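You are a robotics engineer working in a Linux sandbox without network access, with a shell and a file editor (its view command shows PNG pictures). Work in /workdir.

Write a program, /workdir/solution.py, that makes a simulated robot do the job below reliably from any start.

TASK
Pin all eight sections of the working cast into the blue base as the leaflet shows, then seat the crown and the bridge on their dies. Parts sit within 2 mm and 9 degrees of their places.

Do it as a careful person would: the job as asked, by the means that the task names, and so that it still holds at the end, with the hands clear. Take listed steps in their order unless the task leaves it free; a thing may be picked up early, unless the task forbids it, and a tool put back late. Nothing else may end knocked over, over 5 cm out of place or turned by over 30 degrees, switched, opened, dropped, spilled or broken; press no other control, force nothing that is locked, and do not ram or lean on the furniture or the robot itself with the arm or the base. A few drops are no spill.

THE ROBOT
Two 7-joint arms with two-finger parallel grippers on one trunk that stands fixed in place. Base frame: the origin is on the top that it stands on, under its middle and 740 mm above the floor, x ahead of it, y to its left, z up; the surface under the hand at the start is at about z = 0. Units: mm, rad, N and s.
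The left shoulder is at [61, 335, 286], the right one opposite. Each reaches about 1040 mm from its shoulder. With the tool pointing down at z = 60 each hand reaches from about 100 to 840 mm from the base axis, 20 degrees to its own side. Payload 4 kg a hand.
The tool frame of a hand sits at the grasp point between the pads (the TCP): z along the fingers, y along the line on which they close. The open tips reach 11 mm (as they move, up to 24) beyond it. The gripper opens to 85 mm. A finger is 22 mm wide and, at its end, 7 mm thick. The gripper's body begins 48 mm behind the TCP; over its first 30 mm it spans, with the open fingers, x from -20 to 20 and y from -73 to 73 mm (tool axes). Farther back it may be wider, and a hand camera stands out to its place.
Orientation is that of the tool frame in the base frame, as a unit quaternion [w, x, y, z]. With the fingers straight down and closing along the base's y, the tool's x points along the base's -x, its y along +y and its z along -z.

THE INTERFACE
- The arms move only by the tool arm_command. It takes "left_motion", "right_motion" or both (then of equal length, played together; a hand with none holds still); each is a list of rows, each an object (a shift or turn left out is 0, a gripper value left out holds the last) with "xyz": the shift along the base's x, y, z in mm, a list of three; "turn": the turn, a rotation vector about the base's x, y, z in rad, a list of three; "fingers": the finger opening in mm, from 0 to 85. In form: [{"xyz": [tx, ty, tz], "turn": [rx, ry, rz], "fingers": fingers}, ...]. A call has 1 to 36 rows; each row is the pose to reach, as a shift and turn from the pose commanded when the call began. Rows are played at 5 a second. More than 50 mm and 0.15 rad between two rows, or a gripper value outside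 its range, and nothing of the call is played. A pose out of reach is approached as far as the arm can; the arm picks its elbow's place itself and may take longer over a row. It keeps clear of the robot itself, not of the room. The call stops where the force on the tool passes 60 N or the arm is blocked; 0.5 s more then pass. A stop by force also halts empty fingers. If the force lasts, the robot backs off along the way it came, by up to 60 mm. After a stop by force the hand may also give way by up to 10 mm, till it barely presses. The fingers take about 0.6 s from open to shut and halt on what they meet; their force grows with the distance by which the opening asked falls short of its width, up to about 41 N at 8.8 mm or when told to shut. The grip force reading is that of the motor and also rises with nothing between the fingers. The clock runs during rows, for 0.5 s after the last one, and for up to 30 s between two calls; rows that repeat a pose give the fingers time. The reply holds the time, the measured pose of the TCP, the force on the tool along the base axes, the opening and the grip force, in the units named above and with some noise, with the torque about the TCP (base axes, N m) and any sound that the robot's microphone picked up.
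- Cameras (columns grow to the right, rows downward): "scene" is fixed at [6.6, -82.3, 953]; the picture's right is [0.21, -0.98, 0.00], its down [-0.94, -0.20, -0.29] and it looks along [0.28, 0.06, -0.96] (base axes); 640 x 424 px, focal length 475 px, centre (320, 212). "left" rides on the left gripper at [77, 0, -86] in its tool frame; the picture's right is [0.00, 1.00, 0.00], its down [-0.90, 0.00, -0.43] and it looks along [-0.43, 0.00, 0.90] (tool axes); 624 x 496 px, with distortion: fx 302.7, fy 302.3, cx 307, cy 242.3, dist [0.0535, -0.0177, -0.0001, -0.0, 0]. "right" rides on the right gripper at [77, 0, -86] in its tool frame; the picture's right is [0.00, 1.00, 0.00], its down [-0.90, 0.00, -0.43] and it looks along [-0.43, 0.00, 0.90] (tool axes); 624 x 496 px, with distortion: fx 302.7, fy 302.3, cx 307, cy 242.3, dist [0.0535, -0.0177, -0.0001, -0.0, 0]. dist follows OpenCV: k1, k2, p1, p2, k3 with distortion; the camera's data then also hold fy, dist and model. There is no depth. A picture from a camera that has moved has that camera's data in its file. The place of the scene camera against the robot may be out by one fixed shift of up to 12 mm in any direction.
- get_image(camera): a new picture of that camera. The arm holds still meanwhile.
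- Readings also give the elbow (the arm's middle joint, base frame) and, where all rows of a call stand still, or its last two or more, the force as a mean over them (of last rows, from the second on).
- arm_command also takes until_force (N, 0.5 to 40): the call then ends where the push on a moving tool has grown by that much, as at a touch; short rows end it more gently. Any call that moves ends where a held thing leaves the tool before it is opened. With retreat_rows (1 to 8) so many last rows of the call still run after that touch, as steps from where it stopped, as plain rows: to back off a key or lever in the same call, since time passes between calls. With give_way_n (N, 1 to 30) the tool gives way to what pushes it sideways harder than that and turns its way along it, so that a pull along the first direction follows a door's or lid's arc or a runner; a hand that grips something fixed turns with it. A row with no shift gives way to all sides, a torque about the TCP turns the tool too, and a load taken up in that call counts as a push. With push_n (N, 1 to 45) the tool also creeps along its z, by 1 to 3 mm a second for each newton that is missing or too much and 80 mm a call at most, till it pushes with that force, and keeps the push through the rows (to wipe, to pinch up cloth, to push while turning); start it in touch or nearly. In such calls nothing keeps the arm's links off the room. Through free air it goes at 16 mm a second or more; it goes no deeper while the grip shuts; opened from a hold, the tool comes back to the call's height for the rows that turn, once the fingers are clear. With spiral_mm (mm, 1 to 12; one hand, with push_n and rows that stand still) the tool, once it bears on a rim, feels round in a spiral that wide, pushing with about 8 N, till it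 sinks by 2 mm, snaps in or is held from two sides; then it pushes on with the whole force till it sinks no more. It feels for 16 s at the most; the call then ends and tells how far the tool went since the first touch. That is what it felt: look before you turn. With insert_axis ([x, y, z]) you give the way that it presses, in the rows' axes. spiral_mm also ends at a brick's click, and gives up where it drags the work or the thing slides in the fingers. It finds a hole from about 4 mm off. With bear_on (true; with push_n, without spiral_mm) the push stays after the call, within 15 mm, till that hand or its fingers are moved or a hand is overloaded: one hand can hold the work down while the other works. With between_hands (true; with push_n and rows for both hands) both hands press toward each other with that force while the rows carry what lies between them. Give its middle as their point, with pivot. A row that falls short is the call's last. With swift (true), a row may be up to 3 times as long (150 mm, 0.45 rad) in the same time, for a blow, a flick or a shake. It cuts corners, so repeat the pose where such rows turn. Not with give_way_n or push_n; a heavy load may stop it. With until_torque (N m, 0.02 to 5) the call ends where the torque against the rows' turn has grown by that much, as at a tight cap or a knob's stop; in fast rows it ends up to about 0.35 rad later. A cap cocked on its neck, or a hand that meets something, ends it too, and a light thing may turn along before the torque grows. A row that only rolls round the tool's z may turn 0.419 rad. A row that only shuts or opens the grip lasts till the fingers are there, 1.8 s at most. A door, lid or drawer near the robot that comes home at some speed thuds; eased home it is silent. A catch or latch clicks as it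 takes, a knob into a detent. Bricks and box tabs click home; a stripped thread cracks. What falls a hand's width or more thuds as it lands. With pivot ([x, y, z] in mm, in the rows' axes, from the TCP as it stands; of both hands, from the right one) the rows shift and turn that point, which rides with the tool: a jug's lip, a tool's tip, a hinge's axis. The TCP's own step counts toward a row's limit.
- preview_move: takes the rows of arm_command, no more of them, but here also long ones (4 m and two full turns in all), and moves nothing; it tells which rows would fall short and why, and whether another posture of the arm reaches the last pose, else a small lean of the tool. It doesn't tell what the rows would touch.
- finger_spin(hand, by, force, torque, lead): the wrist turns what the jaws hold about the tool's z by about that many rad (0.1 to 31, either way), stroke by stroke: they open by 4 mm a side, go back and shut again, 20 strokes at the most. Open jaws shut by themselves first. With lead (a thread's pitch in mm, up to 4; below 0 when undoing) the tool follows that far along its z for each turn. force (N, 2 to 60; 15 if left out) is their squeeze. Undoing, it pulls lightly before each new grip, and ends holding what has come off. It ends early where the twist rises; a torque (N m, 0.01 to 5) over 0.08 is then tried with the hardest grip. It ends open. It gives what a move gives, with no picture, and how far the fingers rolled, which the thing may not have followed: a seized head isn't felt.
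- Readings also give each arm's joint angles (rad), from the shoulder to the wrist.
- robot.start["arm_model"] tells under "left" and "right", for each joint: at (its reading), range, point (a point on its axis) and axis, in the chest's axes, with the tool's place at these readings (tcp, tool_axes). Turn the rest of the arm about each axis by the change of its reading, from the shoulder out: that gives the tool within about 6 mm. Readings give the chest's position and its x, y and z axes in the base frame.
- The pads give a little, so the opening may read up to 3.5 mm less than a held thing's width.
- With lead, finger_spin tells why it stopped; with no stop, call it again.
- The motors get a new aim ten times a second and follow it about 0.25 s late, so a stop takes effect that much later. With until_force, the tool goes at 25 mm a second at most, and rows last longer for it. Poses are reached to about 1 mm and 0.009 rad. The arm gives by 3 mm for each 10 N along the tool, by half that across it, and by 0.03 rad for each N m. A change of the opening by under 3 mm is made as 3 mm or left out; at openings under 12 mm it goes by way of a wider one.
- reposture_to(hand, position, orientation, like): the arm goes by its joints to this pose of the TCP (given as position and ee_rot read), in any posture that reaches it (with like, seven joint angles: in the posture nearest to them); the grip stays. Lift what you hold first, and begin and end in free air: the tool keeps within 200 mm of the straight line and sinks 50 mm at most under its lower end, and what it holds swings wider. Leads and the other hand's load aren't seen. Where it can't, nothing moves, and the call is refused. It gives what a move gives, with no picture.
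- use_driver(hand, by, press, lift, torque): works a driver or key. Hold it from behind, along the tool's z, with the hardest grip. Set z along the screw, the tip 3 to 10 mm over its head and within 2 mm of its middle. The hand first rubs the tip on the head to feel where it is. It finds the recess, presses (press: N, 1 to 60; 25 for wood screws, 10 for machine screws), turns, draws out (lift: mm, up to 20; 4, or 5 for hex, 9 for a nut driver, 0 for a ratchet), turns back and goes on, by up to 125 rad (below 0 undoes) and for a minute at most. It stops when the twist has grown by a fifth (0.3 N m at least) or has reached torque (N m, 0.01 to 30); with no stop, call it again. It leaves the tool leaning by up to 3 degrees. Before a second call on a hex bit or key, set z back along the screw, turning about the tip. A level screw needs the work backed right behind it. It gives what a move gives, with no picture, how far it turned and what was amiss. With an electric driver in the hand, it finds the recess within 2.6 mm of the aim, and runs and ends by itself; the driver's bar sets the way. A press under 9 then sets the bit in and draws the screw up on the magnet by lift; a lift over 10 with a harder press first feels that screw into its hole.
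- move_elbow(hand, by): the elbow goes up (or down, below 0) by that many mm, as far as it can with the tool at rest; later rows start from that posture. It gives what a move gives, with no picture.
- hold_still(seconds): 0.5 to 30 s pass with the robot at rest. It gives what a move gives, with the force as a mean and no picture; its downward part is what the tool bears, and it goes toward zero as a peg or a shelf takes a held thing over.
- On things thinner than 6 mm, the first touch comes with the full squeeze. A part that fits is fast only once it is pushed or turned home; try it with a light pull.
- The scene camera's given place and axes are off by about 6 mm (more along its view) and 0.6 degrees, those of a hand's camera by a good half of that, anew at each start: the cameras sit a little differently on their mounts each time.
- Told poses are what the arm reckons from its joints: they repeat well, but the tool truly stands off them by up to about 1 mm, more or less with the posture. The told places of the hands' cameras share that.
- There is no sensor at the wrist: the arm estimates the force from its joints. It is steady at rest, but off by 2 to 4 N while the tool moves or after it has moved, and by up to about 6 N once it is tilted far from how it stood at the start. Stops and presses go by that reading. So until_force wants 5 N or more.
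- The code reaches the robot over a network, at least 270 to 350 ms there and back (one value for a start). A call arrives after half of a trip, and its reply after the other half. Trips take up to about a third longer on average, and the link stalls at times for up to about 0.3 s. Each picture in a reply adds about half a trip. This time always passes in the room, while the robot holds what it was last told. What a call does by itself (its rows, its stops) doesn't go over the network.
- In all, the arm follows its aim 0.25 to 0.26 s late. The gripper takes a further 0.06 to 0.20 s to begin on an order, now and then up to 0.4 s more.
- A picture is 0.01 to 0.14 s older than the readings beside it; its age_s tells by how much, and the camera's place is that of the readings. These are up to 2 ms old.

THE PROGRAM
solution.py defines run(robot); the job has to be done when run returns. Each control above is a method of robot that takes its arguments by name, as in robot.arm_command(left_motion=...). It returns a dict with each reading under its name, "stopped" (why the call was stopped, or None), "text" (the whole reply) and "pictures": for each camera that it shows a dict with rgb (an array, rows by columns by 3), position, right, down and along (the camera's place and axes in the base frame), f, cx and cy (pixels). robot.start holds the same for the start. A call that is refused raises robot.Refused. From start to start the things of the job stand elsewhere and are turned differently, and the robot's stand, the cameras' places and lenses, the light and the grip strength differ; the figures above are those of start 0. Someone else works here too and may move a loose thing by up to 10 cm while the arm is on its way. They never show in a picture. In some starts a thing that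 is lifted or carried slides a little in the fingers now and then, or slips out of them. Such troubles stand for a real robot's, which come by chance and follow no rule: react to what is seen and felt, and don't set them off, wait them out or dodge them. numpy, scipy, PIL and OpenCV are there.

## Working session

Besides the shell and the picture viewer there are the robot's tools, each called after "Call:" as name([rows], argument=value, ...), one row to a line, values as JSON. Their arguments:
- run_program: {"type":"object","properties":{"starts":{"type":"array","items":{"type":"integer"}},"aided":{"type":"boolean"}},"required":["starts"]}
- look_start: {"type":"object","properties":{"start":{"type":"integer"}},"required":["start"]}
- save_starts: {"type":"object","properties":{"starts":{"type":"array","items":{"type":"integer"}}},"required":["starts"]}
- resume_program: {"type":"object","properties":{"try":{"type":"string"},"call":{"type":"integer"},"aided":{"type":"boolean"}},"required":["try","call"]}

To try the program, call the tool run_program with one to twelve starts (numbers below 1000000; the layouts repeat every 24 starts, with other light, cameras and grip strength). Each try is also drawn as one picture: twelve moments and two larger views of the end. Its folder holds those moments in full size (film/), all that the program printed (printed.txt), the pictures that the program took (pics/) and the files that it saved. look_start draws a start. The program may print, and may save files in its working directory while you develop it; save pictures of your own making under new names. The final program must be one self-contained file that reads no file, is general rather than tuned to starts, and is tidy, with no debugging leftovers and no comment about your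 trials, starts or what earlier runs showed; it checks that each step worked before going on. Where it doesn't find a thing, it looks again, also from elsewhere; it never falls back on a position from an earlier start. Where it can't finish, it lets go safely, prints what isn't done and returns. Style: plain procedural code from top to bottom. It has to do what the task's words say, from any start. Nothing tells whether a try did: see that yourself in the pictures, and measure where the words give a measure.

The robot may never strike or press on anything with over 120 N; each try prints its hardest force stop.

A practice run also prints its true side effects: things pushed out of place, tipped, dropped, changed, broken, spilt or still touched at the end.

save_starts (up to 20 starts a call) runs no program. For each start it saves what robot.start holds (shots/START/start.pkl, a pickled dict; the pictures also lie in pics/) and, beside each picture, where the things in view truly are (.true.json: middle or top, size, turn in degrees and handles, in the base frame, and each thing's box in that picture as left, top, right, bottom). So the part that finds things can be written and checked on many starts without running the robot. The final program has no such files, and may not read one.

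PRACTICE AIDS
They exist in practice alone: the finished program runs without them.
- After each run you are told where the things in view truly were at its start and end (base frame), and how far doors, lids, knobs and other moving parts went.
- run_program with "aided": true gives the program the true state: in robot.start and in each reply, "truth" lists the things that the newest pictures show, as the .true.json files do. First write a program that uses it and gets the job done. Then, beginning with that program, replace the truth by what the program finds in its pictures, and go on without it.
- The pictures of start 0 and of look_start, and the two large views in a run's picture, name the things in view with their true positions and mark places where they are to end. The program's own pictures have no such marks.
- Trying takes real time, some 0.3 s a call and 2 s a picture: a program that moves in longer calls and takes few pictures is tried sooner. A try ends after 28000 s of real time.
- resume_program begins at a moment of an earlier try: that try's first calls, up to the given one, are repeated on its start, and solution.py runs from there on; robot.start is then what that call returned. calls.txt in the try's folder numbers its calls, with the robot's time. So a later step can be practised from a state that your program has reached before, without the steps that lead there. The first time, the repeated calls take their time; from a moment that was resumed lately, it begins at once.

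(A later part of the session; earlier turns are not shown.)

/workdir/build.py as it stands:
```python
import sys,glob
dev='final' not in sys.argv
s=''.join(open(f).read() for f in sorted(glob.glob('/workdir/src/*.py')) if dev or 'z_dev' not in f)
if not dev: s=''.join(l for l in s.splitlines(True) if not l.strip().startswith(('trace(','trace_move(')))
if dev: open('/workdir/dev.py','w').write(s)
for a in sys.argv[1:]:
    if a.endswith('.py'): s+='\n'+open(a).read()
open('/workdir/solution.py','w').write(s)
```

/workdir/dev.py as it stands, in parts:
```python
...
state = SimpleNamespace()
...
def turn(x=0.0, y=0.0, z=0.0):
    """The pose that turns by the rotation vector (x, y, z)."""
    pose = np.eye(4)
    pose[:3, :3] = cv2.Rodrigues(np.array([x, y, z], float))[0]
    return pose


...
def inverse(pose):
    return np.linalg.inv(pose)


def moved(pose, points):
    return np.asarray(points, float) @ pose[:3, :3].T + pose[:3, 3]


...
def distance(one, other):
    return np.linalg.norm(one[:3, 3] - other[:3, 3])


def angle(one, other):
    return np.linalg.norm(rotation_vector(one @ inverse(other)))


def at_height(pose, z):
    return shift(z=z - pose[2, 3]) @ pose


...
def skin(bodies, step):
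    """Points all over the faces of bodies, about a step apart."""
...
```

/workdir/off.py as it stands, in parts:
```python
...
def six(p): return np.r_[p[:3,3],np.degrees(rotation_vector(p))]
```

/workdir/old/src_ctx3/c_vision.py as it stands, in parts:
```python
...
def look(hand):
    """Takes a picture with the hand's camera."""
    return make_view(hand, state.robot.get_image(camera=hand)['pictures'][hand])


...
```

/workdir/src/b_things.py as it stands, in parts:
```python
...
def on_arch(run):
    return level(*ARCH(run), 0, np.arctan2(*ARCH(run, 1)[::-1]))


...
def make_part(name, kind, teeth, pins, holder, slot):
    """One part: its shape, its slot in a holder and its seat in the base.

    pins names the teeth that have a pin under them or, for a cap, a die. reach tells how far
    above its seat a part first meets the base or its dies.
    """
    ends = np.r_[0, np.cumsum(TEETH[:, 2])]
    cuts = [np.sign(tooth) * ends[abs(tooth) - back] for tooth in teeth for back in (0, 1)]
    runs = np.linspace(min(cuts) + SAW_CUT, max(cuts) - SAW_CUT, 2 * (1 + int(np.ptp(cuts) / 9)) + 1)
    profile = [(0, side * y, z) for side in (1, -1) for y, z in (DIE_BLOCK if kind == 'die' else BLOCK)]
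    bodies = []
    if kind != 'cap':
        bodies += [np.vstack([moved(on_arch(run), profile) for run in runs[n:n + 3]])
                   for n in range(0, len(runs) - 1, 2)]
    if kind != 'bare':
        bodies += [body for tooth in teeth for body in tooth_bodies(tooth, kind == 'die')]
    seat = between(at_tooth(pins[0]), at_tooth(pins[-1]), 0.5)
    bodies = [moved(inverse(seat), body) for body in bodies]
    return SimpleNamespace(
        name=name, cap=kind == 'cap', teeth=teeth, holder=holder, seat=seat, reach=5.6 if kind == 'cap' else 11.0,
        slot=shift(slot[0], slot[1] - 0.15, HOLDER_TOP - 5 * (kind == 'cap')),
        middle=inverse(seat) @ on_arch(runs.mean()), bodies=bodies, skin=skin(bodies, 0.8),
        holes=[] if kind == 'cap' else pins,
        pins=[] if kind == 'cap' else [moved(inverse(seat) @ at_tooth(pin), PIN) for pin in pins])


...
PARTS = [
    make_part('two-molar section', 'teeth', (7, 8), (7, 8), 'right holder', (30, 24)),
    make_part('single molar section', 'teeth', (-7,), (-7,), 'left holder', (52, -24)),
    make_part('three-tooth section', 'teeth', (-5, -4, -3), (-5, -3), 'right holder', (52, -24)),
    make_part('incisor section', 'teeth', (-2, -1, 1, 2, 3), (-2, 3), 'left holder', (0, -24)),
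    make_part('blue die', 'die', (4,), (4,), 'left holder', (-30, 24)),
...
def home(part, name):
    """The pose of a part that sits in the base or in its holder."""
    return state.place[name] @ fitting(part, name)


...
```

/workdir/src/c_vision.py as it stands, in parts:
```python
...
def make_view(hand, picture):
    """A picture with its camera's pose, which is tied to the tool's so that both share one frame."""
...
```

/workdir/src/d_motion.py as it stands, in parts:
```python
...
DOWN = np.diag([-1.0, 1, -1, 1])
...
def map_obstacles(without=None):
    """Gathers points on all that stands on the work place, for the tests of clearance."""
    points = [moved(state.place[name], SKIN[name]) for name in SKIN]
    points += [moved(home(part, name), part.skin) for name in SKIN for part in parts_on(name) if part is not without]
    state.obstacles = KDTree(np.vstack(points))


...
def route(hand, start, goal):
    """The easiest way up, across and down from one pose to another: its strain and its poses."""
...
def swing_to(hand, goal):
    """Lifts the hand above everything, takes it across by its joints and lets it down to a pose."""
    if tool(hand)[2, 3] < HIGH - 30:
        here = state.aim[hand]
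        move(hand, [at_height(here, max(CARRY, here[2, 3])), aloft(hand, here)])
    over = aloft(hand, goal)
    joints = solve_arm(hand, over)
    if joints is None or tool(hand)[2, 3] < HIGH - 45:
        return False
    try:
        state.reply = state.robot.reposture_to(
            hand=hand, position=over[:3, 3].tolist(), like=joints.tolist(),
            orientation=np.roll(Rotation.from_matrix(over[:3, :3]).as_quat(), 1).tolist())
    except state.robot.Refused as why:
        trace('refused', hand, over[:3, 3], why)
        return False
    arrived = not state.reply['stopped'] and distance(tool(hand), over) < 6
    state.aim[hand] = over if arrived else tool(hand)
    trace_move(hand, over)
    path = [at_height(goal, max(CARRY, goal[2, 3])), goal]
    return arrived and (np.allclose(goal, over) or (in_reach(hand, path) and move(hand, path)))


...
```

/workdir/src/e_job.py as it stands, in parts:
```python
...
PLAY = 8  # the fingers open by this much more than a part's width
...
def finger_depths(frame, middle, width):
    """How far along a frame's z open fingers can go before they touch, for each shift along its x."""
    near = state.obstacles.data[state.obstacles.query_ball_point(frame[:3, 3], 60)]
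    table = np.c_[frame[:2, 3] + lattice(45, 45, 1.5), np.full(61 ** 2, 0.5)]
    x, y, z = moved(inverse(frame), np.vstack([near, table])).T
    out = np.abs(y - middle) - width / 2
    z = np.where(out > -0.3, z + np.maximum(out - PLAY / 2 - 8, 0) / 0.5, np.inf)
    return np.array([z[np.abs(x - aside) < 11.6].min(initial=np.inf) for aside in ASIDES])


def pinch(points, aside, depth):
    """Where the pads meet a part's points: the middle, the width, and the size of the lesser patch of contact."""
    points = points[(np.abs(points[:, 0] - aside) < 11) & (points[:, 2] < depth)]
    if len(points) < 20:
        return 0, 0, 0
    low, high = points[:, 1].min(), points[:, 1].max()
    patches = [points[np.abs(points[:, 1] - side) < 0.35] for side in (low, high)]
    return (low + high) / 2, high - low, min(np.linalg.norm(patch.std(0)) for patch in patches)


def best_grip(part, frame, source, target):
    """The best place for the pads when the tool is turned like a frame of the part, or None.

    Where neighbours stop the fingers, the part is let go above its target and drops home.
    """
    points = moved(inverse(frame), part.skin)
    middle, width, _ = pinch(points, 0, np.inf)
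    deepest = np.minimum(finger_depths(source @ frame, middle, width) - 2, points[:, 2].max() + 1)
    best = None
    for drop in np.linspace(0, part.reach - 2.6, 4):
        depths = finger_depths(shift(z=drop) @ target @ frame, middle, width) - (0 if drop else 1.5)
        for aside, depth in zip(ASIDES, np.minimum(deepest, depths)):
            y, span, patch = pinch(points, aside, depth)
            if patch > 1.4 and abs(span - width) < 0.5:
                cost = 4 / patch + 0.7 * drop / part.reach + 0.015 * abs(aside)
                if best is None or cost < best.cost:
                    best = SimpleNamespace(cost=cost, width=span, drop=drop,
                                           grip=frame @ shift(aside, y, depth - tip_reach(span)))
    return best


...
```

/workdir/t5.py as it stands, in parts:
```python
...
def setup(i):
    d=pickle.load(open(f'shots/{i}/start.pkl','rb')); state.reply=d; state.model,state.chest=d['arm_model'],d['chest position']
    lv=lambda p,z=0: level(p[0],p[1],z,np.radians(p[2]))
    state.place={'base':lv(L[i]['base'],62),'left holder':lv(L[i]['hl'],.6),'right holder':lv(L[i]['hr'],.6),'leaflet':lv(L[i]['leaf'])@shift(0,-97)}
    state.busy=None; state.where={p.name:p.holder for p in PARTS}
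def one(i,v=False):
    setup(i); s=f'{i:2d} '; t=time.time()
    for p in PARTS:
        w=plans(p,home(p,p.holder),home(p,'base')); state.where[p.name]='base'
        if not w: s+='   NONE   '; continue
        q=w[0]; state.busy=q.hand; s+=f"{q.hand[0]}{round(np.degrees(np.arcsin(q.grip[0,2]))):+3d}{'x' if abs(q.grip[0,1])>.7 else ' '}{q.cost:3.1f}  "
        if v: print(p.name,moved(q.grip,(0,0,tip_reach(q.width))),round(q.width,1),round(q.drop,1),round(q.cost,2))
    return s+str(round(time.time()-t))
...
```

```bash
cd /workdir && cat src/f_job.py src/z_dev.py; cat t5.py; cat off.py
```

```text
# ---------------------------------------------------------------- moving one part

def sight(hand, name):
    """Measures where the base or a holder stands; if it doesn't show, looks again from higher up."""
    return locate(look(hand), name) or (move(hand, [aloft(hand, state.aim[hand])]) and locate(look(hand), name))


def pick(part, plan, source):
    """Grips a part and lifts it out. Gives its pose in the tool's frame, or None."""
    hand, origin = plan.hand, state.where[part.name]
    for gap, rise in (70, 36), (plan.width + PLAY, 0):
        fingers(hand, gap)
        if not sight(hand, origin) or distance(source, home(part, origin)) > 15:
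            return None
        source = home(part, origin)
        fingers(hand, plan.width + PLAY)
        move(hand, [at_height(source @ plan.grip, state.aim[hand][2, 3] - 5)])
        if lower(hand, shift(z=rise) @ source @ plan.grip, step=5) > 1.5:
            return None
    state.where[part.name] = None
    fingers(hand, plan.width + 2)
    fingers(hand, plan.width - 3.4)
    if state.reply[hand + '_grasp_force'] < 10 and finger_gap(hand) > plan.width - 2.8:
        fingers(hand, max(plan.width - 6.5, 0))
    if not holding(hand):
        return None
    held = inverse(plan.grip)
    held[[0, 2], 3] = (inverse(tool(hand)) @ source)[[0, 2], 3]
    move(hand, [shift(z=16) @ state.aim[hand]], step=8)
    return held


def carry(hand, goal):
    """Takes a held part to a pose. Tells whether it got there, still held."""
    for _ in range(3):
        near = distance(state.aim[hand], at_height(goal, state.aim[hand][2, 3])) < 3 > 20 * angle(state.aim[hand], goal)
        path = [goal] if near else route(hand, state.aim[hand], goal)[1]
        arrived = bool(path) and move(hand, path)
        if arrived or not holding(hand):
            break
    return arrived and holding(hand)


def show_held(part, hand, held, name):
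    """Takes a picture of a held part, if the arm allows with the bare middle of the base behind it."""
    pose = state.aim[hand]
    eye, middle = (pose @ state.mount[hand])[:3, 3], moved(pose @ held, part.skin.mean(0))
    behind = eye + (middle - eye) * (eye[2] - BASE_TOP) / (eye[2] - middle[2])
    step = (state.place['base'][:3, 3] - behind) * (1, 1, 0)
    for share in (1, 0.5) if name == 'base' and np.linalg.norm(step) < 90 else ():
        goal = shift(*share * step) @ pose
        if np.isfinite(strain(hand, [goal])) and in_reach(hand, [goal, pose]):
            move(hand, [goal])
            break
    return look(hand)


def feel_depth(part, hand, held):
    """Touches a free spot of the base with a held part to learn how deep it sits in the fingers."""
    pose = state.aim[hand]
    points = moved(pose @ held, np.vstack(part.bodies + part.pins))
    lowest = points[points[:, 2].argmin()]
    feet = points[points[:, 2] < lowest[2] + 1.5]
    tips = moved(pose, box((0, 0, tip_reach(finger_gap(hand))), (22, finger_gap(hand) + 16, 0)))
    base = state.place['base']
    standing = KDTree(np.vstack([moved(home(other, 'base'), other.skin)[:, :2] for other in parts_on('base')]
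                                + [base[:2, 3] + (200, 0)]))
    holes = KDTree(moved(base, list(HOLES.values()))[:, :2])
    best = 1.5, None
    for spot in moved(base, np.c_[lattice(24, 30, 3), np.zeros(17 * 21)]):
        step = (spot - feet.mean(0)) * (1, 1, 0)
        room = min(standing.query((np.vstack([points, tips]) + step)[:, :2])[0].min(),
                   holes.query((feet + step)[:, :2])[0].min() - 3,
                   *[cv2.pointPolygonTest(BASE_RIM, tuple(foot[:2]), True) for foot in moved(inverse(base), feet + step)])
        if room > best[0]:
            best = room, step
    if best[1] is not None:
        touch = shift(*best[1][:2], base[2, 3] - lowest[2]) @ pose
        if in_reach(hand, [at_height(touch, pose[2, 3]), touch]) and move(hand, [at_height(touch, pose[2, 3])]):
            lower(hand, shift(z=8) @ touch, step=4)
            extra = lower(hand, shift(z=-7) @ touch, force=6, step=0.7) - 7
            trace('felt', round(extra, 1))
            if abs(extra) < 6:
                held = inverse(touch) @ shift(z=-extra) @ touch @ held
            move(hand, [at_height(touch, pose[2, 3]), pose])
    return held


def insert(part, hand, held, name):
    """Puts a held part into the base or into its holder and lets go. Tells whether it did."""
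    for aside in (0, 0), (0.7, 0), (-0.7, 0), (0, 0), (1.4, 0), (-1.4, 0), (0, 1.2), (0, -1.2):
        if not carry(hand, shift(z=44) @ home(part, name) @ inverse(held)):
            return False
        view = show_held(part, hand, held, name)
        seen = fit_held(view, part, held, 0.05)
        locate(view, name, [moved(view.tool @ seen, body) for body in part.bodies])
        if name == 'base' and np.abs(moved(seen, part.skin) - moved(held, part.skin)).max() > 1.5:
            seen = fit_held(view, part, feel_depth(part, hand, seen), 0.05)
        held = seen
        move(hand, [at_height(home(part, name) @ inverse(held), state.aim[hand][2, 3]),
                    shift(z=30) @ home(part, name) @ inverse(held)])
        view = look(hand)
        if not locate(view, name, [moved(view.tool @ held, body) for body in part.bodies]) or not holding(hand):
            sight(hand, name)
            continue
        goal = home(part, name) @ shift(*aside) @ inverse(held)
        move(hand, [shift(z=part.reach + 16) @ goal])
        left = lower(hand, shift(z=-2) @ goal, step=1) - 2
        trace('LEFT', part.name, aside, round(left, 1), moved(inverse(goal @ held), (tool(hand) @ held)[:3, 3]))
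        if left < part.reach - 1.6 and holding(hand):
            width = finger_gap(hand)
            fingers(hand, width + 1.5)
            fingers(hand, width + 6)
            move(hand, [shift(z=44) @ goal], step=15)
            return True
        move(hand, [shift(z=44) @ goal], step=15)
    return False


def check_seat(part, hand, name):
    fingers(hand, 70)
    view = look(hand)
    locate(view, name)
    sitting(view, part, name)
    state.where[part.name] = name


def transfer(part, source, name):
    """Takes a part to the base or to its holder. Tells whether there was a way to try."""
    for plan in plans(part, source, home(part, name))[:8]:
        hand, start = plan.hand, source @ plan.grip
        trace('plan', round(plan.cost, 2), hand, plan.grip[:3, 0], plan.grip[:3, 3], round(plan.width, 1), plan.drop)
        if calibrate(hand) and travel(hand, shift(z=100) @ start, [start] + plan.path, plan.width + PLAY):
            state.busy = hand
            held = pick(part, plan, source)
            if held is not None and insert(part, hand, held, name):
                check_seat(part, hand, name)
            elif holding(hand):
                trace('STILL HOLDING')
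                if insert(part, hand, held, part.holder):
                    check_seat(part, hand, part.holder)
            else:
                trace('LOST or not picked', state.where[part.name])
                move(hand, [at_height(state.aim[hand], max(CARRY, state.aim[hand][2, 3]))])
                fingers(hand, 85)
                look(hand)
            return True
    return False


def begin(robot):
    state.robot, state.reply = robot, robot.start
    state.model, state.chest = robot.start['arm_model'], robot.start['chest position']
    state.aim = {hand: tool(hand) for hand in HANDS}
    state.asked = {hand: 85 for hand in HANDS}
    state.mount = {hand: inverse(tool(hand)) @ camera_pose(robot.start['pictures'][hand]) for hand in HANDS}
    state.where = {part.name: part.holder for part in PARTS}
    state.camera_fix, state.busy = {}, None


def run(robot):
    begin(robot)
    if not survey():
        print('Not done: the base, the holders and the leaflet were not all found.')
        return
    needed = []
    for part in PARTS:
        ways = plans(part, home(part, part.holder), home(part, 'base'))
        if ways:
            state.busy = ways[0].hand
            needed.append(state.busy)
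    for hand in reversed(dict.fromkeys(needed)):
        calibrate(hand)
        state.busy = hand
    for part in PARTS:
        trace('=====', part.name)
        for _ in range(4):
            if state.where[part.name] != part.holder or not transfer(part, home(part, part.holder), 'base'):
                break
    move(state.busy, [shift(z=100) @ state.aim[state.busy]])
    look(state.busy)
    print('not done', [part.name for part in PARTS if state.where[part.name] != 'base'])

import pickle, traceback, time
np.set_printoptions(precision=2, suppress=True, linewidth=200)
LOG = []; SHOTS = []
def trace(*a):
    LOG.append('%6.1f ' % state.reply['clock'] + ' '.join(str(x) for x in a))
def trace_move(hand, goal):
    r = state.reply; t = tool(hand); why = r['stopped'] or ''
    why = 'TOUCH' if 'as much as was asked' in why else why[:110]
    heard = [l for l in r['text'].split('\n') if 'heard' in l]
    trace('    mv', hand[0], t[:3, 3].round(1), (t - goal)[:3, 3].round(1), 'F', r[hand + '_force'], 'gap', r[hand + '_finger_gap'], r[hand + '_grasp_force'], why, heard or '')
_look = look
def look(hand):
    import sys
    r = state.robot.get_image(camera=hand); v = make_view(hand, r['pictures'][hand])
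    SHOTS.append(dict(hand=hand, picture=r['pictures'][hand], reply={k: x for k, x in state.reply.items() if k not in ('pictures', 'truth')}, truth=r.get('truth'), by=sys._getframe(1).f_code.co_name,
                      part=getattr(sys._getframe(1).f_locals.get('part'), 'name', None), held=sys._getframe(1).f_locals.get('held'),
                      state=pickle.loads(pickle.dumps({k: x for k, x in vars(state).items() if k not in ('robot', 'reply')}))))
    trace('    pic', len(SHOTS) - 1)
    return v
_run = run
def run(robot):
    t = time.process_time()
    try:
        _run(robot)
    finally:
        trace('cpu', round(time.process_time() - t))
        open('log.txt', 'w').write('\n'.join(LOG) + '\n')
        pickle.dump(SHOTS, open('shots.pkl', 'wb'))
from dev import *
import sys
L=pickle.load(open('layouts.pkl','rb'))
def setup(i):
    d=pickle.load(open(f'shots/{i}/start.pkl','rb')); state.reply=d; state.model,state.chest=d['arm_model'],d['chest position']
    lv=lambda p,z=0: level(p[0],p[1],z,np.radians(p[2]))
    state.place={'base':lv(L[i]['base'],62),'left holder':lv(L[i]['hl'],.6),'right holder':lv(L[i]['hr'],.6),'leaflet':lv(L[i]['leaf'])@shift(0,-97)}
    state.busy=None; state.where={p.name:p.holder for p in PARTS}
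def one(i,v=False):
    setup(i); s=f'{i:2d} '; t=time.time()
    for p in PARTS:
        w=plans(p,home(p,p.holder),home(p,'base')); state.where[p.name]='base'
        if not w: s+='   NONE   '; continue
        q=w[0]; state.busy=q.hand; s+=f"{q.hand[0]}{round(np.degrees(np.arcsin(q.grip[0,2]))):+3d}{'x' if abs(q.grip[0,1])>.7 else ' '}{q.cost:3.1f}  "
        if v: print(p.name,moved(q.grip,(0,0,tip_reach(q.width))),round(q.width,1),round(q.drop,1),round(q.cost,2))
    return s+str(round(time.time()-t))
if __name__=='__main__':
    import multiprocessing as mp
    one(6,True)
    print('\n'.join(mp.Pool(4).map(one,range(24))))
from dev import *
import glob
KEY={'two-molar section':'two-molar','single molar section':'single molar','three-tooth section':'three-tooth','incisor section':'incisor','blue die':'blue-tipped','toothless section':'toothless','green die':'green-tipped','red die':'red-tipped','bridge':'bridge','crown':'crown'}
BY={p.name:p for p in PARTS}
def tr(s,name): return next((t for t in s['truth'] or [] if KEY[name] in t['name']),None)
def shots0(d): return pickle.load(open(glob.glob('/workdir/runs/'+d+'*/shots.pkl')[0] if '/' not in d else d+'/shots.pkl','rb'))
def shots(d):
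    A=shots0(d)
    if 'mount' in A[0]['state']: return A
    M={};D={}
    for hand in HANDS:
        T=[];C=[]
        for s in A:
            if s['hand']==hand: state.reply=s['reply']; T.append(tool(hand)); C.append(camera_pose(s['picture']))
        if not T: continue
        X=np.array([np.c_[t[:3,:3],np.eye(3)] for t in T]); Y=np.array([(c-t)[:3,3] for t,c in zip(T,C)])-X[:,:,:3]@[76.8,0,-86]
        x=np.linalg.lstsq(np.vstack([X.reshape(-1,6),np.eye(6)[:3]*2]),np.r_[Y.ravel(),0,0,0],rcond=None)[0]
        M[hand]=shift(*(x[:3]+[76.8,0,-86])); M[hand][:3,:3]=Rotation.from_matrix([t[:3,:3].T@c[:3,:3] for t,c in zip(T,C)]).mean().as_matrix(); D[hand]=x[3:]
    for s in A:
        s['state']['mount']=M
        for h in s['state'].get('base',{}): s['state']['base'][h]=shift(*-D[h])@s['state']['base'][h]
    return A
def view_of(s):
    vars(state).update(pickle.loads(pickle.dumps(s['state']))); state.reply=s['reply']; return make_view(s['hand'],s['picture'])
def overlay(v,items,box=None,k=3,tag=''):
    im=cv2.resize(v.rgb.astype(np.uint8),None,fx=k,fy=k,interpolation=cv2.INTER_CUBIC)
    for pts,col in items:
        for q in project(v,pts) if len(pts) else []: cv2.circle(im,tuple(((q+.5)*k-.5).round().astype(int).tolist()),1 if k>2 else 0,col,-1)
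    if box is not None:
        im=cv2.copyMakeBorder(im,600,600,600,600,cv2.BORDER_CONSTANT); x0,y0=int(box[0]*k)+600,int(box[2]*k)+600
        im=im[y0:y0+int((box[3]-box[2])*k),x0:x0+int((box[1]-box[0])*k)]
    im=np.ascontiguousarray(im[::-1,::-1]); cv2.putText(im,tag,(3,14),0,.45,(255,0,0),1); return im
def tile(t,cols,out='/workdir/v/a.png'):
    t=list(t)
    while len(t)%cols: t.append(t[0]*0)
    cv2.imwrite(out,np.vstack([np.hstack(t[i:i+cols]) for i in range(0,len(t),cols)])[:,:,::-1])
def six(p): return np.r_[p[:3,3],np.degrees(rotation_vector(p))]
```

```bash
cd /workdir && cat > t14.py <<'E'
from t5 import *
setup(6)
for p in PARTS:
    map_obstacles(without=p)
    src,tg=home(p,p.holder),home(p,'base')
    frame=p.middle@DOWN
    pts=moved(inverse(frame),p.skin)
    m,w,_=pinch(pts,0,np.inf)
    print(p.name,'middle',six(p.middle),'m,w',round(m,1),round(w,1))
    print('  src',-finger_depths(src@frame,m,w)[::2].round(1)); print('  tgt',-finger_depths(tg@frame,m,w)[::2].round(1))
    if p.cap or 'die' in p.name:
        for z in (2,4,6,8,15,16,17,18,19,20): print('    z',z,np.array(pinch(pts,0,-z)))
    state.where[p.name]='base'
E
python t14.py; sed -n 1,200p old/src_ctx3/e_job.py | head -150
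```

```text
# ---------------------------------------------------------------- the survey

def survey():
    """Finds the base, the leaflet and both holders from high up. Tells whether it did."""
    views = []
    order = HANDS if tool('left')[1, 3] + tool('right')[1, 3] < 0 else HANDS[::-1]
    for x, y in (250, 170), (300, 330), (200, 150):
        for hand in order:
            if swing_to(hand, shift(x, y * SIDE[hand], 420) @ DOWN):
                for lean in 0, 0.35:
                    move(hand, [shift(x, y * SIDE[hand], 420) @ turn(y=lean) @ DOWN], gap=85)
                    views.append(look(hand))
        if not views:
            continue
        found = {'base': search(views, base_pattern(), doubt=180), 'leaflet': search(views, leaflet_pattern())}
        holders = {name: search(views, holder_pattern(name)) for name in ('left holder', 'right holder')}
        surer, other = sorted(holders, key=lambda name: -holders[name][0])
        found[surer] = holders[surer]
        found[other] = search(views, holder_pattern(other), avoid=[holders[surer][1]])
        trace('survey', {k: (round(float(s), 2), p[:2, 3].round(), round(np.degrees(yaw_of(p)))) for k, (s, p) in found.items()})
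        if min(score for score, _ in found.values()) > 0.4:
            state.place = {name: pose for name, (_, pose) in found.items()}
            state.place['base'] = at_height(state.place['base'], BASE_TOP)
            return True
    return False


def calibrate(hand):
    """Views the base from all round to learn how the hand's camera sits. Tells whether it worked."""
    for z in 135, 180, 230:
        poses = [at_height(state.place['base'], z) @ turn(z=yaw) @ DOWN for yaw in np.radians(np.arange(0, 360, 30))]
        poses = sorted((pose for pose in poses if strain(hand, [pose]) < 0.7), key=lambda p: solve_arm(hand, p)[6])
        if len(poses) < 5:
            continue
        poses = [poses[n] for n in np.linspace(0, len(poses) - 1, 4).round().astype(int)]
        views = [look(hand) for pose in [shift(z=110) @ poses[0]] + poses if travel(hand, pose, gap=85)]
        result = fit_camera(views)
        trace('calibration', hand, result and (result[0], result[1][:3, 3], np.degrees(yaw_of(result[1])), result[2]))
        if result and result[2] < 0.25:
            state.camera_fix[hand], state.place['base'] = result[:2]
            state.base[hand] = result[1]
            return True
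    return False


# ---------------------------------------------------------------- choosing a grip

def grip_pose(part, flipped, tilt):
    """The tool's pose in the part's frame: the fingers close on its cheek and tongue sides."""
    x, y = part.grip
    if tilt:
        # The fingers' lower corners come to lie beside the block, not beyond its end.
        corner = x + 11 * np.cos(tilt) * np.sign(-tilt)
        x += np.clip(corner, 2 - part.size[0] / 2, part.size[0] / 2 - 2) - corner
    z = (17 if part.cap else 2) + 11 * abs(np.sin(tilt)) - 0.5 * bool(tilt)
    return shift(x, y, z) @ turn(y=-tilt, z=0) @ turn(z=np.pi * flipped) @ DOWN @ shift(z=-tip_reach(part.width))


def plans(part):
    """Ways to carry a part from its holder to its seat, easiest first: cost, hand and grip."""
    found = []
    for tilt in sorted(np.radians(np.arange(-32, 33, 8)), key=abs):
        handicap = 3 * abs(tilt)
        if found and handicap > min(cost for cost, _, _ in found) + 0.7:
            break
        for hand in HANDS:
            for flipped in 0, 1:
                grip = grip_pose(part, flipped, tilt)
                start = state.place[part.holder] @ part.slot @ grip
                goal = state.place['base'] @ part.seat @ grip
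                if np.isfinite(strain(hand, [start]) + strain(hand, [goal])):
                    cost = route(hand, start, goal)[0] + handicap + 0.6 * (hand != state.busy)
                    if np.isfinite(cost):
                        found.append((cost, hand, grip))
    return sorted(found, key=lambda plan: plan[0])


# ---------------------------------------------------------------- one part

def sight_holder(hand, name, doubt):
    pose, share = fit_holder(look(hand), name, state.place[name], doubt)
    trace('holder', (inverse(state.place[name]) @ pose)[:3, 3], round(np.degrees(yaw_of(pose) - yaw_of(state.place[name])), 2), round(share, 2))
    if share > 0.5:
        state.place[name] = pose
    return share > 0.5


def pick(part, hand, grip):
    """Takes a part out of its holder. Gives its pose in the tool's frame, or None."""
    def goal(rise=0):
        return shift(z=rise) @ state.place[part.holder] @ part.slot @ grip

    if not travel(hand, goal(100), gap=70) or not sight_holder(hand, part.holder, (8, 0.06)):
        return None
    path = route(hand, goal(), state.place['base'] @ part.seat @ grip)[1]
    if not path or not in_reach(hand, [goal()] + path, part.width + 9):
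        return None
    move(hand, [goal(100)], gap=part.width + 9)
    if not move(hand, [goal(36)]) or not sight_holder(hand, part.holder, (1, 0.003)):
        return None
    if lower(hand, goal(), step=5) > 1.5:
        return None
    held = inverse(grip)
    fingers(hand, part.width + 2)
    fingers(hand, part.width - 3.2)
    held[[0, 2], 3] = (inverse(tool(hand)) @ state.place[part.holder] @ part.slot)[[0, 2], 3]
    look(hand)
    state.taken.add(part.name)
    move(hand, [goal(16)], step=8)
    look(hand)
    return held


def insert(part, hand, held):
    base = state.place['base'] = state.base[hand]
    path = route(hand, state.aim[hand], shift(z=32) @ base @ part.seat @ inverse(held))[1]
    if not move(hand, path):
        trace('LOST', part.name, state.reply['text'])
        look(hand)
        return False
    base, count = fit_base(look(hand))
    trace('base', (inverse(state.place['base']) @ base)[:3, 3], count)
    home = base @ part.seat @ inverse(held)
    for dx, dy in (0, 0), (0.8, 0), (-0.8, 0), (0, 0.8), (0, -0.8):
        goal = base @ part.seat @ shift(dx, dy) @ inverse(held)
        move(hand, [at_height(goal, min(state.aim[hand][2, 3] + 3, home[2, 3] + 29))])
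        left = lower(hand, shift(z=-2.5) @ goal, force=8) - 2.5
        trace('LEFT', part.name, dx, dy, round(left, 1))
        if left < (8 if part.hemmed else 3):
            break
    look(hand)
    if left > 1.5:
        fingers(hand, part.width + 1.5)
    fingers(hand, part.width + 6)
    move(hand, [shift(z=40) @ home], step=15)
    look(hand)
    state.seated.add(part.name)
    return True


def run(robot):
    state.robot, state.reply = robot, robot.start
    state.model, state.chest = robot.start['arm_model'], robot.start['chest position']
    state.aim = {hand: tool(hand) for hand in HANDS}
    state.base = {}
    state.camera_fix, state.taken, state.seated, state.busy = {}, set(), set(), None
    if not survey():
        print('Not done: the base, the holders and the leaflet were not all found.')
        returnTraceback (most recent call last):
  File "/workdir/t14.py", line 9, in <module>
    print(p.name,'middle',six(p.middle),'m,w',round(m,1),round(w,1))
                          ^^^
NameError: name 'six' is not defined
```

```bash
cd /workdir && sed -i 's/^from t5 import \*/from t5 import *\nfrom off import six/' t14.py && python t14.py
```

```text
two-molar section middle [ 0.01 -0.    0.    0.    0.    0.04] m,w 0.0 14.7
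  src [-0. -0. -0. -0. -0. -0. -0. -0. -0. -0. -0. -0. -0.]
  tgt [-0. -0. -0. -0. -0. -0. -0. -0. -0. -0. -0. -0. -0.]
single molar section middle [-0.02  0.    0.    0.    0.   -0.  ] m,w 0.0 14.6
  src [-0. -0. -0. -0. -0. -0. -0. -0. -0. -0. -0. -0. -0.]
  tgt [-0. -0. -0. -0. -0. -0. -0. -0. -0. -0. -0. -0. -0.]
three-tooth section middle [ 0.09 -0.8   0.    0.    0.   -1.12] m,w 0.8 16.1
  src [-0. -0. -0. -0. -0. -0. -0. -0. -0. -0. -0. -0. -0.]
  tgt [-0. -0. -0. -0. -0. -0. -0. -0. -0. -0. -0. -0. -0.]
incisor section middle [ 0.5  -6.71  0.    0.    0.    4.71] m,w 2.7 20.0
  src [-0. -0. -0. -0. -0. -0. -0. -0. -0. -0. -0. -0. -0.]
  tgt [-0.  -0.  -0.  -0.  -0.  -0.  -0.  -0.  14.1 16.4 21.3 23.3 24.4]
blue die middle [0.11 0.   0.   0.   0.   0.14] m,w 0.1 14.7
  src [-0. -0. -0. -0. -0. -0. -0. -0. -0. -0. -0. -0. -0.]
  tgt [-0.  10.6 11.5 13.7 13.7 14.3 15.  15.7 16.2 16.4 16.4 16.4 21.5]
    z 2 [ 0.07 14.73  3.  ]
    z 4 [ 0.07 14.73  2.59]
    z 6 [ 0.07 14.73  2.36]
    z 8 [ 0.07 14.73  2.17]
    z 15 [0.   8.03 0.47]
    z 16 [-0.    6.08  1.19]
    z 17 [-0.    5.92  1.22]
    z 18 [0.   5.78 1.06]
    z 19 [0.   5.49 0.6 ]
    z 20 [0.   5.35 0.56]
toothless section middle [0.06 0.   0.   0.   0.   0.06] m,w 0.1 14.7
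  src [-0. -0. -0. -0. -0. -0. -0. -0. -0. -0. -0. -0. -0.]
  tgt [22.  22.  21.3 18.9 14.1 10.3 14.5 14.9 15.4 16.2 16.4 16.4 16.4]
green die middle [0.02 0.   0.   0.   0.   0.02] m,w 0.1 14.8
  src [-0. -0. -0. -0. -0. -0. -0. -0. -0. -0. -0. -0. -0.]
  tgt [20.2 14.1 14.1 14.1 14.1 13.7 14.3 14.3 14.3 14.3 14.3 14.3 15.8]
    z 2 [ 0.12 14.83  3.7 ]
    z 4 [ 0.12 14.83  3.46]
    z 6 [ 0.12 14.83  3.23]
    z 8 [ 0.12 14.83  2.9 ]
    z 15 [0.   9.83 1.25]
    z 16 [0.   7.78 1.32]
    z 17 [0.   7.54 1.27]
    z 18 [0.   7.29 0.85]
    z 19 [0.   6.55 1.54]
    z 20 [0.   6.55 0.94]
red die middle [-0.02  0.    0.    0.    0.   -0.02] m,w 0.1 14.8
  src [-0. -0. -0. -0. -0. -0. -0. -0. -0. -0. -0. -0. -0.]
  tgt [21.8 21.8 21.3 15.5 15.2 14.5 14.1 13.2 14.1 14.1 14.1 14.1 14.1]
    z 2 [ 0.12 14.83  3.67]
    z 4 [ 0.12 14.83  3.42]
    z 6 [ 0.12 14.83  3.21]
    z 8 [ 0.12 14.83  2.99]
    z 15 [0.   9.83 1.25]
    z 16 [0.   7.78 1.32]
    z 17 [0.   7.54 1.27]
    z 18 [0.   7.29 0.85]
    z 19 [0.   6.55 1.54]
    z 20 [0.   6.55 0.94]
bridge middle [ 0.95 -0.73  0.    0.    0.    1.49] m,w 0.6 12.1
  src [5. 5. 5. 5. 5. 5. 5. 5. 5. 5. 5. 5. 5.]
  tgt [22.  22.  22.  22.  21.  15.1 15.1 15.8 16.2 16.4 21.3 22.  22.6]
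    z 2 [ 0.58 12.1   1.  ]
    z 4 [ 0.58 12.1   1.  ]
    z 6 [ 0.58 12.1   1.  ]
    z 8 [ 0.58 12.1   1.  ]
    z 15 [ 0.58 12.1   1.  ]
    z 16 [ 0.58 12.1   1.  ]
    z 17 [ 0.58 12.1   1.  ]
    z 18 [ 0.58 12.1   0.92]
    z 19 [ 0.61 11.7   1.15]
    z 20 [ 0.62 11.47  1.12]
crown middle [-0.02  0.    0.    0.    0.   -0.02] m,w 0.0 11.7
  src [5. 5. 5. 5. 5. 5. 5. 5. 5. 5. 5. 5. 5.]
  tgt [22.8 22.8 22.8 22.8 21.3 21.3 22.  22.  22.  22.  22.  22.  22. ]
    z 2 [ 0.   11.7   1.78]
    z 4 [ 0.   11.7   1.78]
    z 6 [ 0.   11.7   1.78]
    z 8 [ 0.   11.7   1.78]
    z 15 [ 0.   11.7   1.78]
    z 16 [ 0.   11.7   1.78]
    z 17 [ 0.   11.7   1.78]
    z 18 [ 0.   11.7   1.69]
    z 19 [ 0.02 11.26  1.7 ]
    z 20 [ 0.05 11.21  1.43]
```

```bash
cd /workdir && ls runs | tr '\n' ' '; grep -h LEFT runs/015_*/log.txt runs/014_*/log.txt | awk '{$1="";print}' | sort | awk '{k=$2" "$3; a[k]=a[k]" "$NF} END{for(k in a) print k":"a[k]}'; grep -n "grip" old/src_ctx3/b_things.py | head -20; sed -n '/^PARTS/,/^]/p' old/src_ctx3/b_things.py
```

```text
002_start1 004_start0 005_start0 006_start0 007_start0 008_start0 009_start0 010_start0 011_start0 012_start0 012_start1 012_start10 012_start11 012_start2 012_start3 012_start4 012_start5 012_start6 012_start7 012_start8 012_start9 013_start12 013_start13 013_start14 013_start15 013_start16 013_start17 013_start18 013_start19 013_start20 013_start21 013_start22 013_start23 014_start0 015_start25 015_start30 015_start32 015_start34 015_start37 015_start38 016_start0 017_start0 017_start6 018_start0 018_start20 018_start32 018_start39 019_start32 two-molar section: 0.1 0.2 0.3 0.3 0.3 0.4
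incisor section: -0.1 -0.2 0.1 0.7 10.9 2.0 5.5 0.6 0.8
blue die: 14.8 8.1 14.5 8.2 0.8 1.0 1.1 1.2 15.2 15.5 7.6 14.5 8.0 0.4 14.4 8.0
red die: 0.7 15.4 15.9 6.9 7.2 7.4 8.4 7.0 7.1 7.6
crown 0: 1.0 1.2 1.4 1.5 1.5 1.8 1.9
bridge 0: 0.9 1.1 1.1 1.2 1.4 1.6 1.9
toothless section: 14.3 16.9 4.3 8.1 8.4 10.0 15.7 17.9 4.3 9.6 12.0 14.1 16.7 4.4 9.5 13.9 16.5 4.3 8.0 8.1 14.9 16.9 4.5 8.5 8.5
single molar: 0.3 0.3 -0.1 0.1 0.1 0.2 11.2 11.2 11.2 11.3
three-tooth section: 0.1 11.0 10.9 -2.0 0.4 0.7 11.1 11.1 2.8 11.0 10.9 11.0
green die: 1.0 16.2 16.6 7.0 7.5 7.6 7.0 7.4
21:def make_part(name, holder, slot, holes, size, width, grip=(0, 0), cap=False, hemmed=False):
22:    """One part: its slot in a holder, its seat in the base and how it is gripped.
33:                           grip=grip, cap=cap, hemmed=hemmed,
60:    return box((0, part.grip[1] / 2, part.size[2] / 2), part.size)
PARTS = [
    make_part('two-molar section', 'right holder', (30, 24), (9, 10), (23, 15, 23), 14.7),
    make_part('single molar section', 'left holder', (52, -24), (0,), (11, 15, 23), 14.7),
    make_part('three-tooth section', 'right holder', (52, -24), (2, 3), (28, 17, 26), 15.7, (0, -1)),
    make_part('incisor section', 'left holder', (0, -24), (4, 5), (49, 24, 26), 18.9, (0, -5.5)),
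    make_part('blue die', 'left holder', (-30, 24), (6,), (9, 15, 21), 14.7, (6.5, 0)),
    make_part('toothless section', 'right holder', (0, -24), (7,), (8, 15, 15), 14.7, (4.3, 0)),
    make_part('green die', 'left holder', (-52, -24), (8,), (12, 15, 21), 14.7, hemmed=True),
    make_part('red die', 'right holder', (-30, 24), (1,), (12, 15, 21), 14.7, hemmed=True),
    make_part('bridge', 'right holder', (-52, -24), (6, 8), (29, 13, 24.5), 12.0, cap=True),
    make_part('crown', 'left holder', (30, 24), (1,), (11, 11, 23.5), 11.5, cap=True),
]
```

```bash
cd /workdir && python - <<'E'
import re
p='src/b_things.py'; s=open(p).read()
s=s.replace('''    bodies = [moved(inverse(seat), body) for body in bodies]
    return SimpleNamespace(''','''    bodies = [moved(inverse(seat), body) for body in bodies]
    points = skin(bodies, 0.8)
    frames = [inverse(seat) @ on_arch(runs.mean()) @ turn(z=yaw) for yaw in np.radians(np.arange(-8, 8.1, 0.5))]
    return SimpleNamespace(''')
s=s.replace('''middle=inverse(seat) @ on_arch(runs.mean()), bodies=bodies, skin=skin(bodies, 0.8),''','''middle=min(frames, key=lambda frame: pinch(moved(inverse(frame), points))[1]), bodies=bodies, skin=points,''')
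s=s.replace('''def make_part(''','''def pinch(points, aside=0.0, depth=np.inf):
    """Where pads that close along y meet a part's skin: the middle, the width, and the lesser area of contact."""
    across = points[(np.abs(points[:, 0] - aside) < 11) & (points[:, 2] < depth), 1]
    if len(across) < 20:
        return 0, 0, 0
    low, high = across.min(), across.max()
    return (low + high) / 2, high - low, 0.64 * min((across < low + 0.6).sum(), (across > high - 0.6).sum())


def make_part(''')
s=s.replace('''above its seat a part first meets the base or its dies.
''','''above its seat a part first meets the base or its dies; middle is the frame in which pads lie flat on it.
''')
open(p,'w').write(s)
p='src/e_job.py'; s=open(p).read()
a=s.index('def pinch('); b=s.index('def best_grip(')
s=s[:a]+s[b:]
s=s.replace('''    z = np.where(out > -0.3, z + np.maximum(out - PLAY / 2 - 8, 0) / 0.5, np.inf)
''','''    # The soft pads slide a little way past what they only brush; the fingers' backs slope outward.
    z = np.where(out > -0.3, z + 3 * np.maximum(1 - out, 0) + 2 * np.maximum(out - PLAY / 2 - 8, 0), np.inf)
''')
s=s.replace("pinch(points, 0, np.inf)","pinch(points)")
s=s.replace('''            y, span, patch = pinch(points, aside, depth)
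            if patch > 1.4 and abs(span - width) < 0.5:
                cost = 4 / patch + 0.7 * drop / part.reach + 0.015 * abs(aside)''','''            y, span, area = pinch(points, aside, depth)
            if area > 10 and abs(span - width) < 0.5:
                cost = 12 / np.sqrt(area) + 0.7 * drop / part.reach + 0.015 * abs(aside)''')
open(p,'w').write(s)
p='src/z_dev.py'; s=open(p).read()
s=s.replace("r = state.robot.get_image(camera=hand); v","r = state.reply = state.robot.get_image(camera=hand); v")
open(p,'w').write(s)
E
python build.py; python -c "
from t5 import *
from off import six
for p in PARTS: print(p.name,six(p.middle))
print(one(6,True))"
```

```text
two-molar section [ 0.01 -0.    0.    0.    0.    0.04]
single molar section [-0.02  0.    0.    0.    0.   -0.  ]
three-tooth section [ 0.09 -0.8   0.    0.    0.   -0.62]
incisor section [ 0.5  -6.71  0.    0.    0.    3.21]
blue die [0.11 0.   0.   0.   0.   0.14]
toothless section [0.06 0.   0.   0.   0.   0.06]
green die [0.02 0.   0.   0.   0.   0.02]
red die [-0.02  0.    0.    0.    0.   -0.02]
bridge [ 0.95 -0.73  0.    0.    0.    3.49]
crown [-0.02  0.    0.    0.    0.    1.48]
two-molar section [0.28 0.03 3.48] 14.7 0.0 1.89
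single molar section [-0.02  0.02  1.98] 14.6 0.0 1.07
three-tooth section [-0.31 -0.09  7.74] 16.0 0.0 3.87
incisor section [ 0.38 -4.41  1.98] 19.2 0.0 3.12
blue die [8.36 0.09 1.98] 14.7 0.0 1.8
toothless section [2.43 0.06 4.65] 14.7 5.6 2.46
green die [0.77 0.12 1.98] 14.8 8.4 2.48
red die [-1.52  0.12  4.12] 14.8 5.6 2.48
bridge [ 1.68 -0.39 14.15] 12.0 0.0 2.41
crown [ 2.98  0.08 16.6 ] 11.7 2.0 2.44
 6 l +8 1.9  l +0 1.1  l+32 3.9  l +0 3.1  l +0 1.8  l +8 2.5  r +0 2.5  l +0 2.5  l +0 2.4  l +0 2.4  13
```

```bash
cd /workdir && python - <<'E'
p='src/e_job.py'; s=open(p).read()
s=s.replace('''    deepest = np.minimum(finger_depths(source @ frame, middle, width) - 2, points[:, 2].max() + 1)
''','''    widest = points[np.abs(points[:, 1] - middle) > width / 2 - 0.25]
    deepest = np.minimum(finger_depths(source @ frame, middle, width) - 2, widest[:, 2].max() + 1)
''')
open(p,'w').write(s)
p='src/b_things.py'; s=open(p).read()
s=s.replace("np.radians(np.arange(-8, 8.1, 0.5))]","np.radians(sorted(range(-6, 7), key=abs))]")
s=s.replace("pinch(moved(inverse(frame), points))[1])","round(pinch(moved(inverse(frame), points))[1], 1))")
s=s.replace('''        middle=min(frames, key=lambda frame: round(pinch(moved(inverse(frame), points))[1], 1)), bodies=bodies, skin=points,
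        holes=''','''        middle=min(frames, key=lambda frame: round(pinch(moved(inverse(frame), points))[1], 1)),
        bodies=bodies, skin=points, holes=''')
open(p,'w').write(s)
p='src/f_job.py'; s=open(p).read()
s=s.replace('''        near = distance(state.aim[hand], at_height(goal, state.aim[hand][2, 3])) < 3 > 20 * angle(state.aim[hand], goal)
        path = [goal] if near else route(hand, state.aim[hand], goal)[1]
''','''        here = state.aim[hand]
        over_it = distance(here, at_height(goal, here[2, 3])) < 3 and angle(here, goal) < 0.15
        path = [goal] if over_it else route(hand, here, goal)[1]
''')
s=s.replace('''        return
    needed = []''','''        return
    map_obstacles()
    needed = []''')
open(p,'w').write(s)
E
python build.py; python -c "
from t5 import *
from off import six
for p in PARTS: print(p.name,six(p.middle))
print(one(6,True))"; grep -n "get_image" -A3 runs/019_start32/calls.txt | head -8; ls runs/019_start32
```

```text
two-molar section [ 0.01 -0.    0.    0.    0.    0.04]
single molar section [-0.02  0.    0.    0.    0.   -0.  ]
three-tooth section [ 0.09 -0.8   0.    0.    0.   -1.12]
incisor section [ 0.5  -6.71  0.    0.    0.    2.71]
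blue die [0.11 0.   0.   0.   0.   0.14]
toothless section [0.06 0.   0.   0.   0.   0.06]
green die [0.02 0.   0.   0.   0.   0.02]
red die [-0.02  0.    0.    0.    0.   -0.02]
bridge [ 0.95 -0.73  0.    0.    0.    2.49]
crown [-0.02  0.    0.    0.    0.   -0.02]
two-molar section [0.28 0.03 3.48] 14.7 0.0 1.89
single molar section [-0.02  0.02  1.98] 14.6 0.0 1.07
three-tooth section [-0.33 -0.13  7.78] 15.9 0.0 3.86
incisor section [ 0.39 -4.36  1.98] 19.3 0.0 3.16
blue die [8.36 0.09 1.98] 14.7 0.0 1.8
toothless section [2.43 0.06 4.65] 14.7 5.6 2.46
green die [0.77 0.12 1.98] 14.8 8.4 2.48
red die [-1.52  0.12  4.12] 14.8 5.6 2.48
bridge [ 1.68 -0.26 16.88] 12.0 0.0 2.75
crown [ 2.23 -0.   17.09] 11.7 1.0 2.56
 6 l +8 1.9  l +0 1.1  l+32 3.9  l +0 3.2  l +0 1.8  l +8 2.5  r +0 2.5  l +0 2.5  l +0 2.7  l +0 2.6  12
3:3 4.3 s get_image
4-4 6.0 s arm_command
5:5 6.3 s get_image
6-6 7.9 s arm_command
7-7 22.8 s reposture_to
8-8 23.7 s arm_command
9:9 24.0 s get_image
10-10 25.8 s arm_command
calls.txt
film
film.png
log.txt
pics
printed.txt
shots.pkl
solution.py
```

Call:
run_program(starts=[24,30], aided=true)

```text
start 24: the program crashed; ended at 4 s after 3 calls; force stops 0; side effects: none; picture: runs/020_start24/film.png
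truly, at the start (base frame, mm): green-tipped die middle [195.0, 184.0, 23.0], turned -97.0 degrees; incisor section middle [186.0, 132.0, 26.0], turned -97.0 degrees; single molar section middle [183.0, 80.0, 24.0], turned -97.0 degrees; blue-tipped die middle [240.0, 156.0, 23.0], turned -97.0 degrees; metal crown middle [233.0, 97.0, 32.0], turned -97.0 degrees; zirconia bridge middle [246.0, -199.0, 32.0], turned -80.0 degrees; toothless section middle [254.0, -249.0, 20.0], turned -80.0 degrees; three-tooth section middle [263.0, -300.0, 26.0], turned -80.0 degrees; red-tipped die middle [296.0, -211.0, 23.0], turned -80.0 degrees; two-molar section middle [306.0, -270.0, 24.0], turned -80.0 degrees; leaflet middle [489.0, -43.0, 133.0], turned -87.0 degrees; die hardener bottle middle [562.0, -440.0, 55.0], turned -96.0 degrees; die holder middle [213.0, 129.0, 17.0], turned -97.0 degrees; die holder middle [278.0, -245.0, 17.0], turned -80.0 degrees; dowel pins box middle [542.0, -570.0, 25.0], turned -87.0 degrees
truly, at the end (base frame, mm): green-tipped die middle [195.0, 184.0, 23.0], turned -97.0 degrees; incisor section middle [186.0, 132.0, 26.0], turned -97.0 degrees; single molar section middle [183.0, 80.0, 24.0], turned -97.0 degrees; blue-tipped die middle [240.0, 156.0, 23.0], turned -97.0 degrees; metal crown middle [233.0, 97.0, 32.0], turned -97.0 degrees; zirconia bridge middle [246.0, -199.0, 32.0], turned -80.0 degrees; toothless section middle [254.0, -249.0, 20.0], turned -80.0 degrees; three-tooth section middle [263.0, -300.0, 26.0], turned -80.0 degrees; red-tipped die middle [296.0, -211.0, 23.0], turned -80.0 degrees; two-molar section middle [306.0, -270.0, 24.0], turned -80.0 degrees; die hardener bottle middle [562.0, -440.0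, 55.0], turned -96.0 degrees; leaflet middle [489.0, -43.0, 133.0], turned -87.0 degrees; die holder middle [278.0, -245.0, 17.0], turned -80.0 degrees; die holder middle [213.0, 129.0, 17.0], turned -97.0 degrees; dowel pins box middle [542.0, -570.0, 25.0], turned -87.0 degrees
Traceback (most recent call last):
  File "solution.py", line 1208, in run
    _run(robot)
    ~~~~^^^^^^^
  File "solution.py", line 1163, in run
    if not survey():
           ~~~~~~^^
  File "solution.py", line 900, in survey
    views.append(look(hand))
                 ~~~~^^^^^^
  File "solution.py", line 1198, in look
    r = state.reply = state.robot.get_image(camera=hand); v = make_view(hand, r['pictures'][hand])
                                                              ~~~~~~~~~^^^^^^^^^^^^^^^^^^^^^^^^^^^
  File "solution.py", line 288, in make_view
    pose[:3, 3] = tool(hand)[:3, 3]
                  ~~~~^^^^^^
  File "solution.py", line 668, in tool
    pose = shift(*state.reply[hand + '_position'])
                  ~~~~~~~~~~~^^^^^^^^^^^^^^^^^^^^
KeyError: 'left_position'

During handling of the above exception, another exception occurred:

Traceback (most recent call last):
  File "solution.py", line 1210, in run
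    trace('cpu', round(time.process_time() - t))
    ~~~~~^^^^^^^^^^^^^^^^^^^^^^^^^^^^^^^^^^^^^^^
  File "solution.py", line 1189, in trace
    LOG.append('%6.1f ' % state.reply['clock'] + ' '.join(str(x) for x in a))
                          ~~~~~~~~~~~^^^^^^^^^
KeyError: 'clock'

start 30: the program crashed; ended at 6 s after 4 calls; force stops 0; side effects: none; picture: runs/020_start30/film.png
truly, at the start (base frame, mm): green-tipped die middle [199.0, 170.0, 23.0], turned -101.0 degrees; incisor section middle [186.0, 120.0, 26.0], turned -101.0 degrees; single molar section middle [179.0, 68.0, 24.0], turned -101.0 degrees; blue-tipped die middle [242.0, 140.0, 23.0], turned -101.0 degrees; zirconia bridge middle [91.0, -121.0, 32.0], turned -89.0 degrees; three-tooth section middle [92.0, -224.0, 26.0], turned -89.0 degrees; red-tipped die middle [139.0, -141.0, 23.0], turned -89.0 degrees; two-molar section middle [140.0, -201.0, 24.0], turned -89.0 degrees; leaflet middle [461.0, -128.0, 133.0], turned -99.0 degrees; die hardener bottle middle [562.0, -440.0, 55.0], turned -96.0 degrees; die holder middle [213.0, 115.0, 17.0], turned -101.0 degrees; dowel pins box middle [542.0, -570.0, 25.0], turned -87.0 degrees
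truly, at the end (base frame, mm): green-tipped die middle [199.0, 170.0, 23.0], turned -101.0 degrees; incisor section middle [186.0, 120.0, 26.0], turned -101.0 degrees; single molar section middle [179.0, 68.0, 24.0], turned -101.0 degrees; blue-tipped die middle [242.0, 140.0, 23.0], turned -101.0 degrees; metal crown middle [230.0, 81.0, 32.0], turned -101.0 degrees; zirconia bridge middle [91.0, -121.0, 32.0], turned -89.0 degrees; toothless section middle [92.0, -172.0, 20.0], turned -89.0 degrees; three-tooth section middle [92.0, -224.0, 26.0], turned -89.0 degrees; red-tipped die middle [139.0, -141.0, 23.0], turned -89.0 degrees; two-molar section middle [140.0, -201.0, 24.0], turned -89.0 degrees; leaflet middle [461.0, -128.0, 133.0], turned -99.0 degrees; die hardener bottle middle [562.0, -440.0, 55.0], turned -96.0 degrees; die holder middle [213.0, 115.0, 17.0], turned -101.0 degrees; dowel pins box middle [542.0, -570.0, 25.0], turned -87.0 degrees
Traceback (most recent call last):
  File "solution.py", line 1208, in run
    _run(robot)
    ~~~~^^^^^^^
  File "solution.py", line 1163, in run
    if not survey():
           ~~~~~~^^
  File "solution.py", line 900, in survey
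    views.append(look(hand))
                 ~~~~^^^^^^
  File "solution.py", line 1198, in look
    r = state.reply = state.robot.get_image(camera=hand); v = make_view(hand, r['pictures'][hand])
                                                              ~~~~~~~~~^^^^^^^^^^^^^^^^^^^^^^^^^^^
  File "solution.py", line 288, in make_view
    pose[:3, 3] = tool(hand)[:3, 3]
                  ~~~~^^^^^^
  File "solution.py", line 668, in tool
    pose = shift(*state.reply[hand + '_position'])
                  ~~~~~~~~~~~^^^^^^^^^^^^^^^^^^^^
KeyError: 'left_position'

During handling of the above exception, another exception occurred:

Traceback (most recent call last):
  File "solution.py", line 1210, in run
    trace('cpu', round(time.process_time() - t))
    ~~~~~^^^^^^^^^^^^^^^^^^^^^^^^^^^^^^^^^^^^^^^
  File "solution.py", line 1189, in trace
    LOG.append('%6.1f ' % state.reply['clock'] + ' '.join(str(x) for x in a))
                          ~~~~~~~~~~~^^^^^^^^^
KeyError: 'clock'
```

```bash
cd /workdir && python - <<'E'
p='src/c_vision.py'; s=open(p).read()
s=s.replace('''    state.reply = state.robot.get_image(camera=hand)
    return make_view(hand, state.reply['pictures'][hand])''','''    return make_view(hand, state.robot.get_image(camera=hand)['pictures'][hand])''')
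open(p,'w').write(s)
p='src/z_dev.py'; s=open(p).read()
s=s.replace("r = state.reply = state.robot.get_image(camera=hand); v","r = state.robot.get_image(camera=hand); v")
open(p,'w').write(s)
E
python build.py
```

```text
(no output)
```

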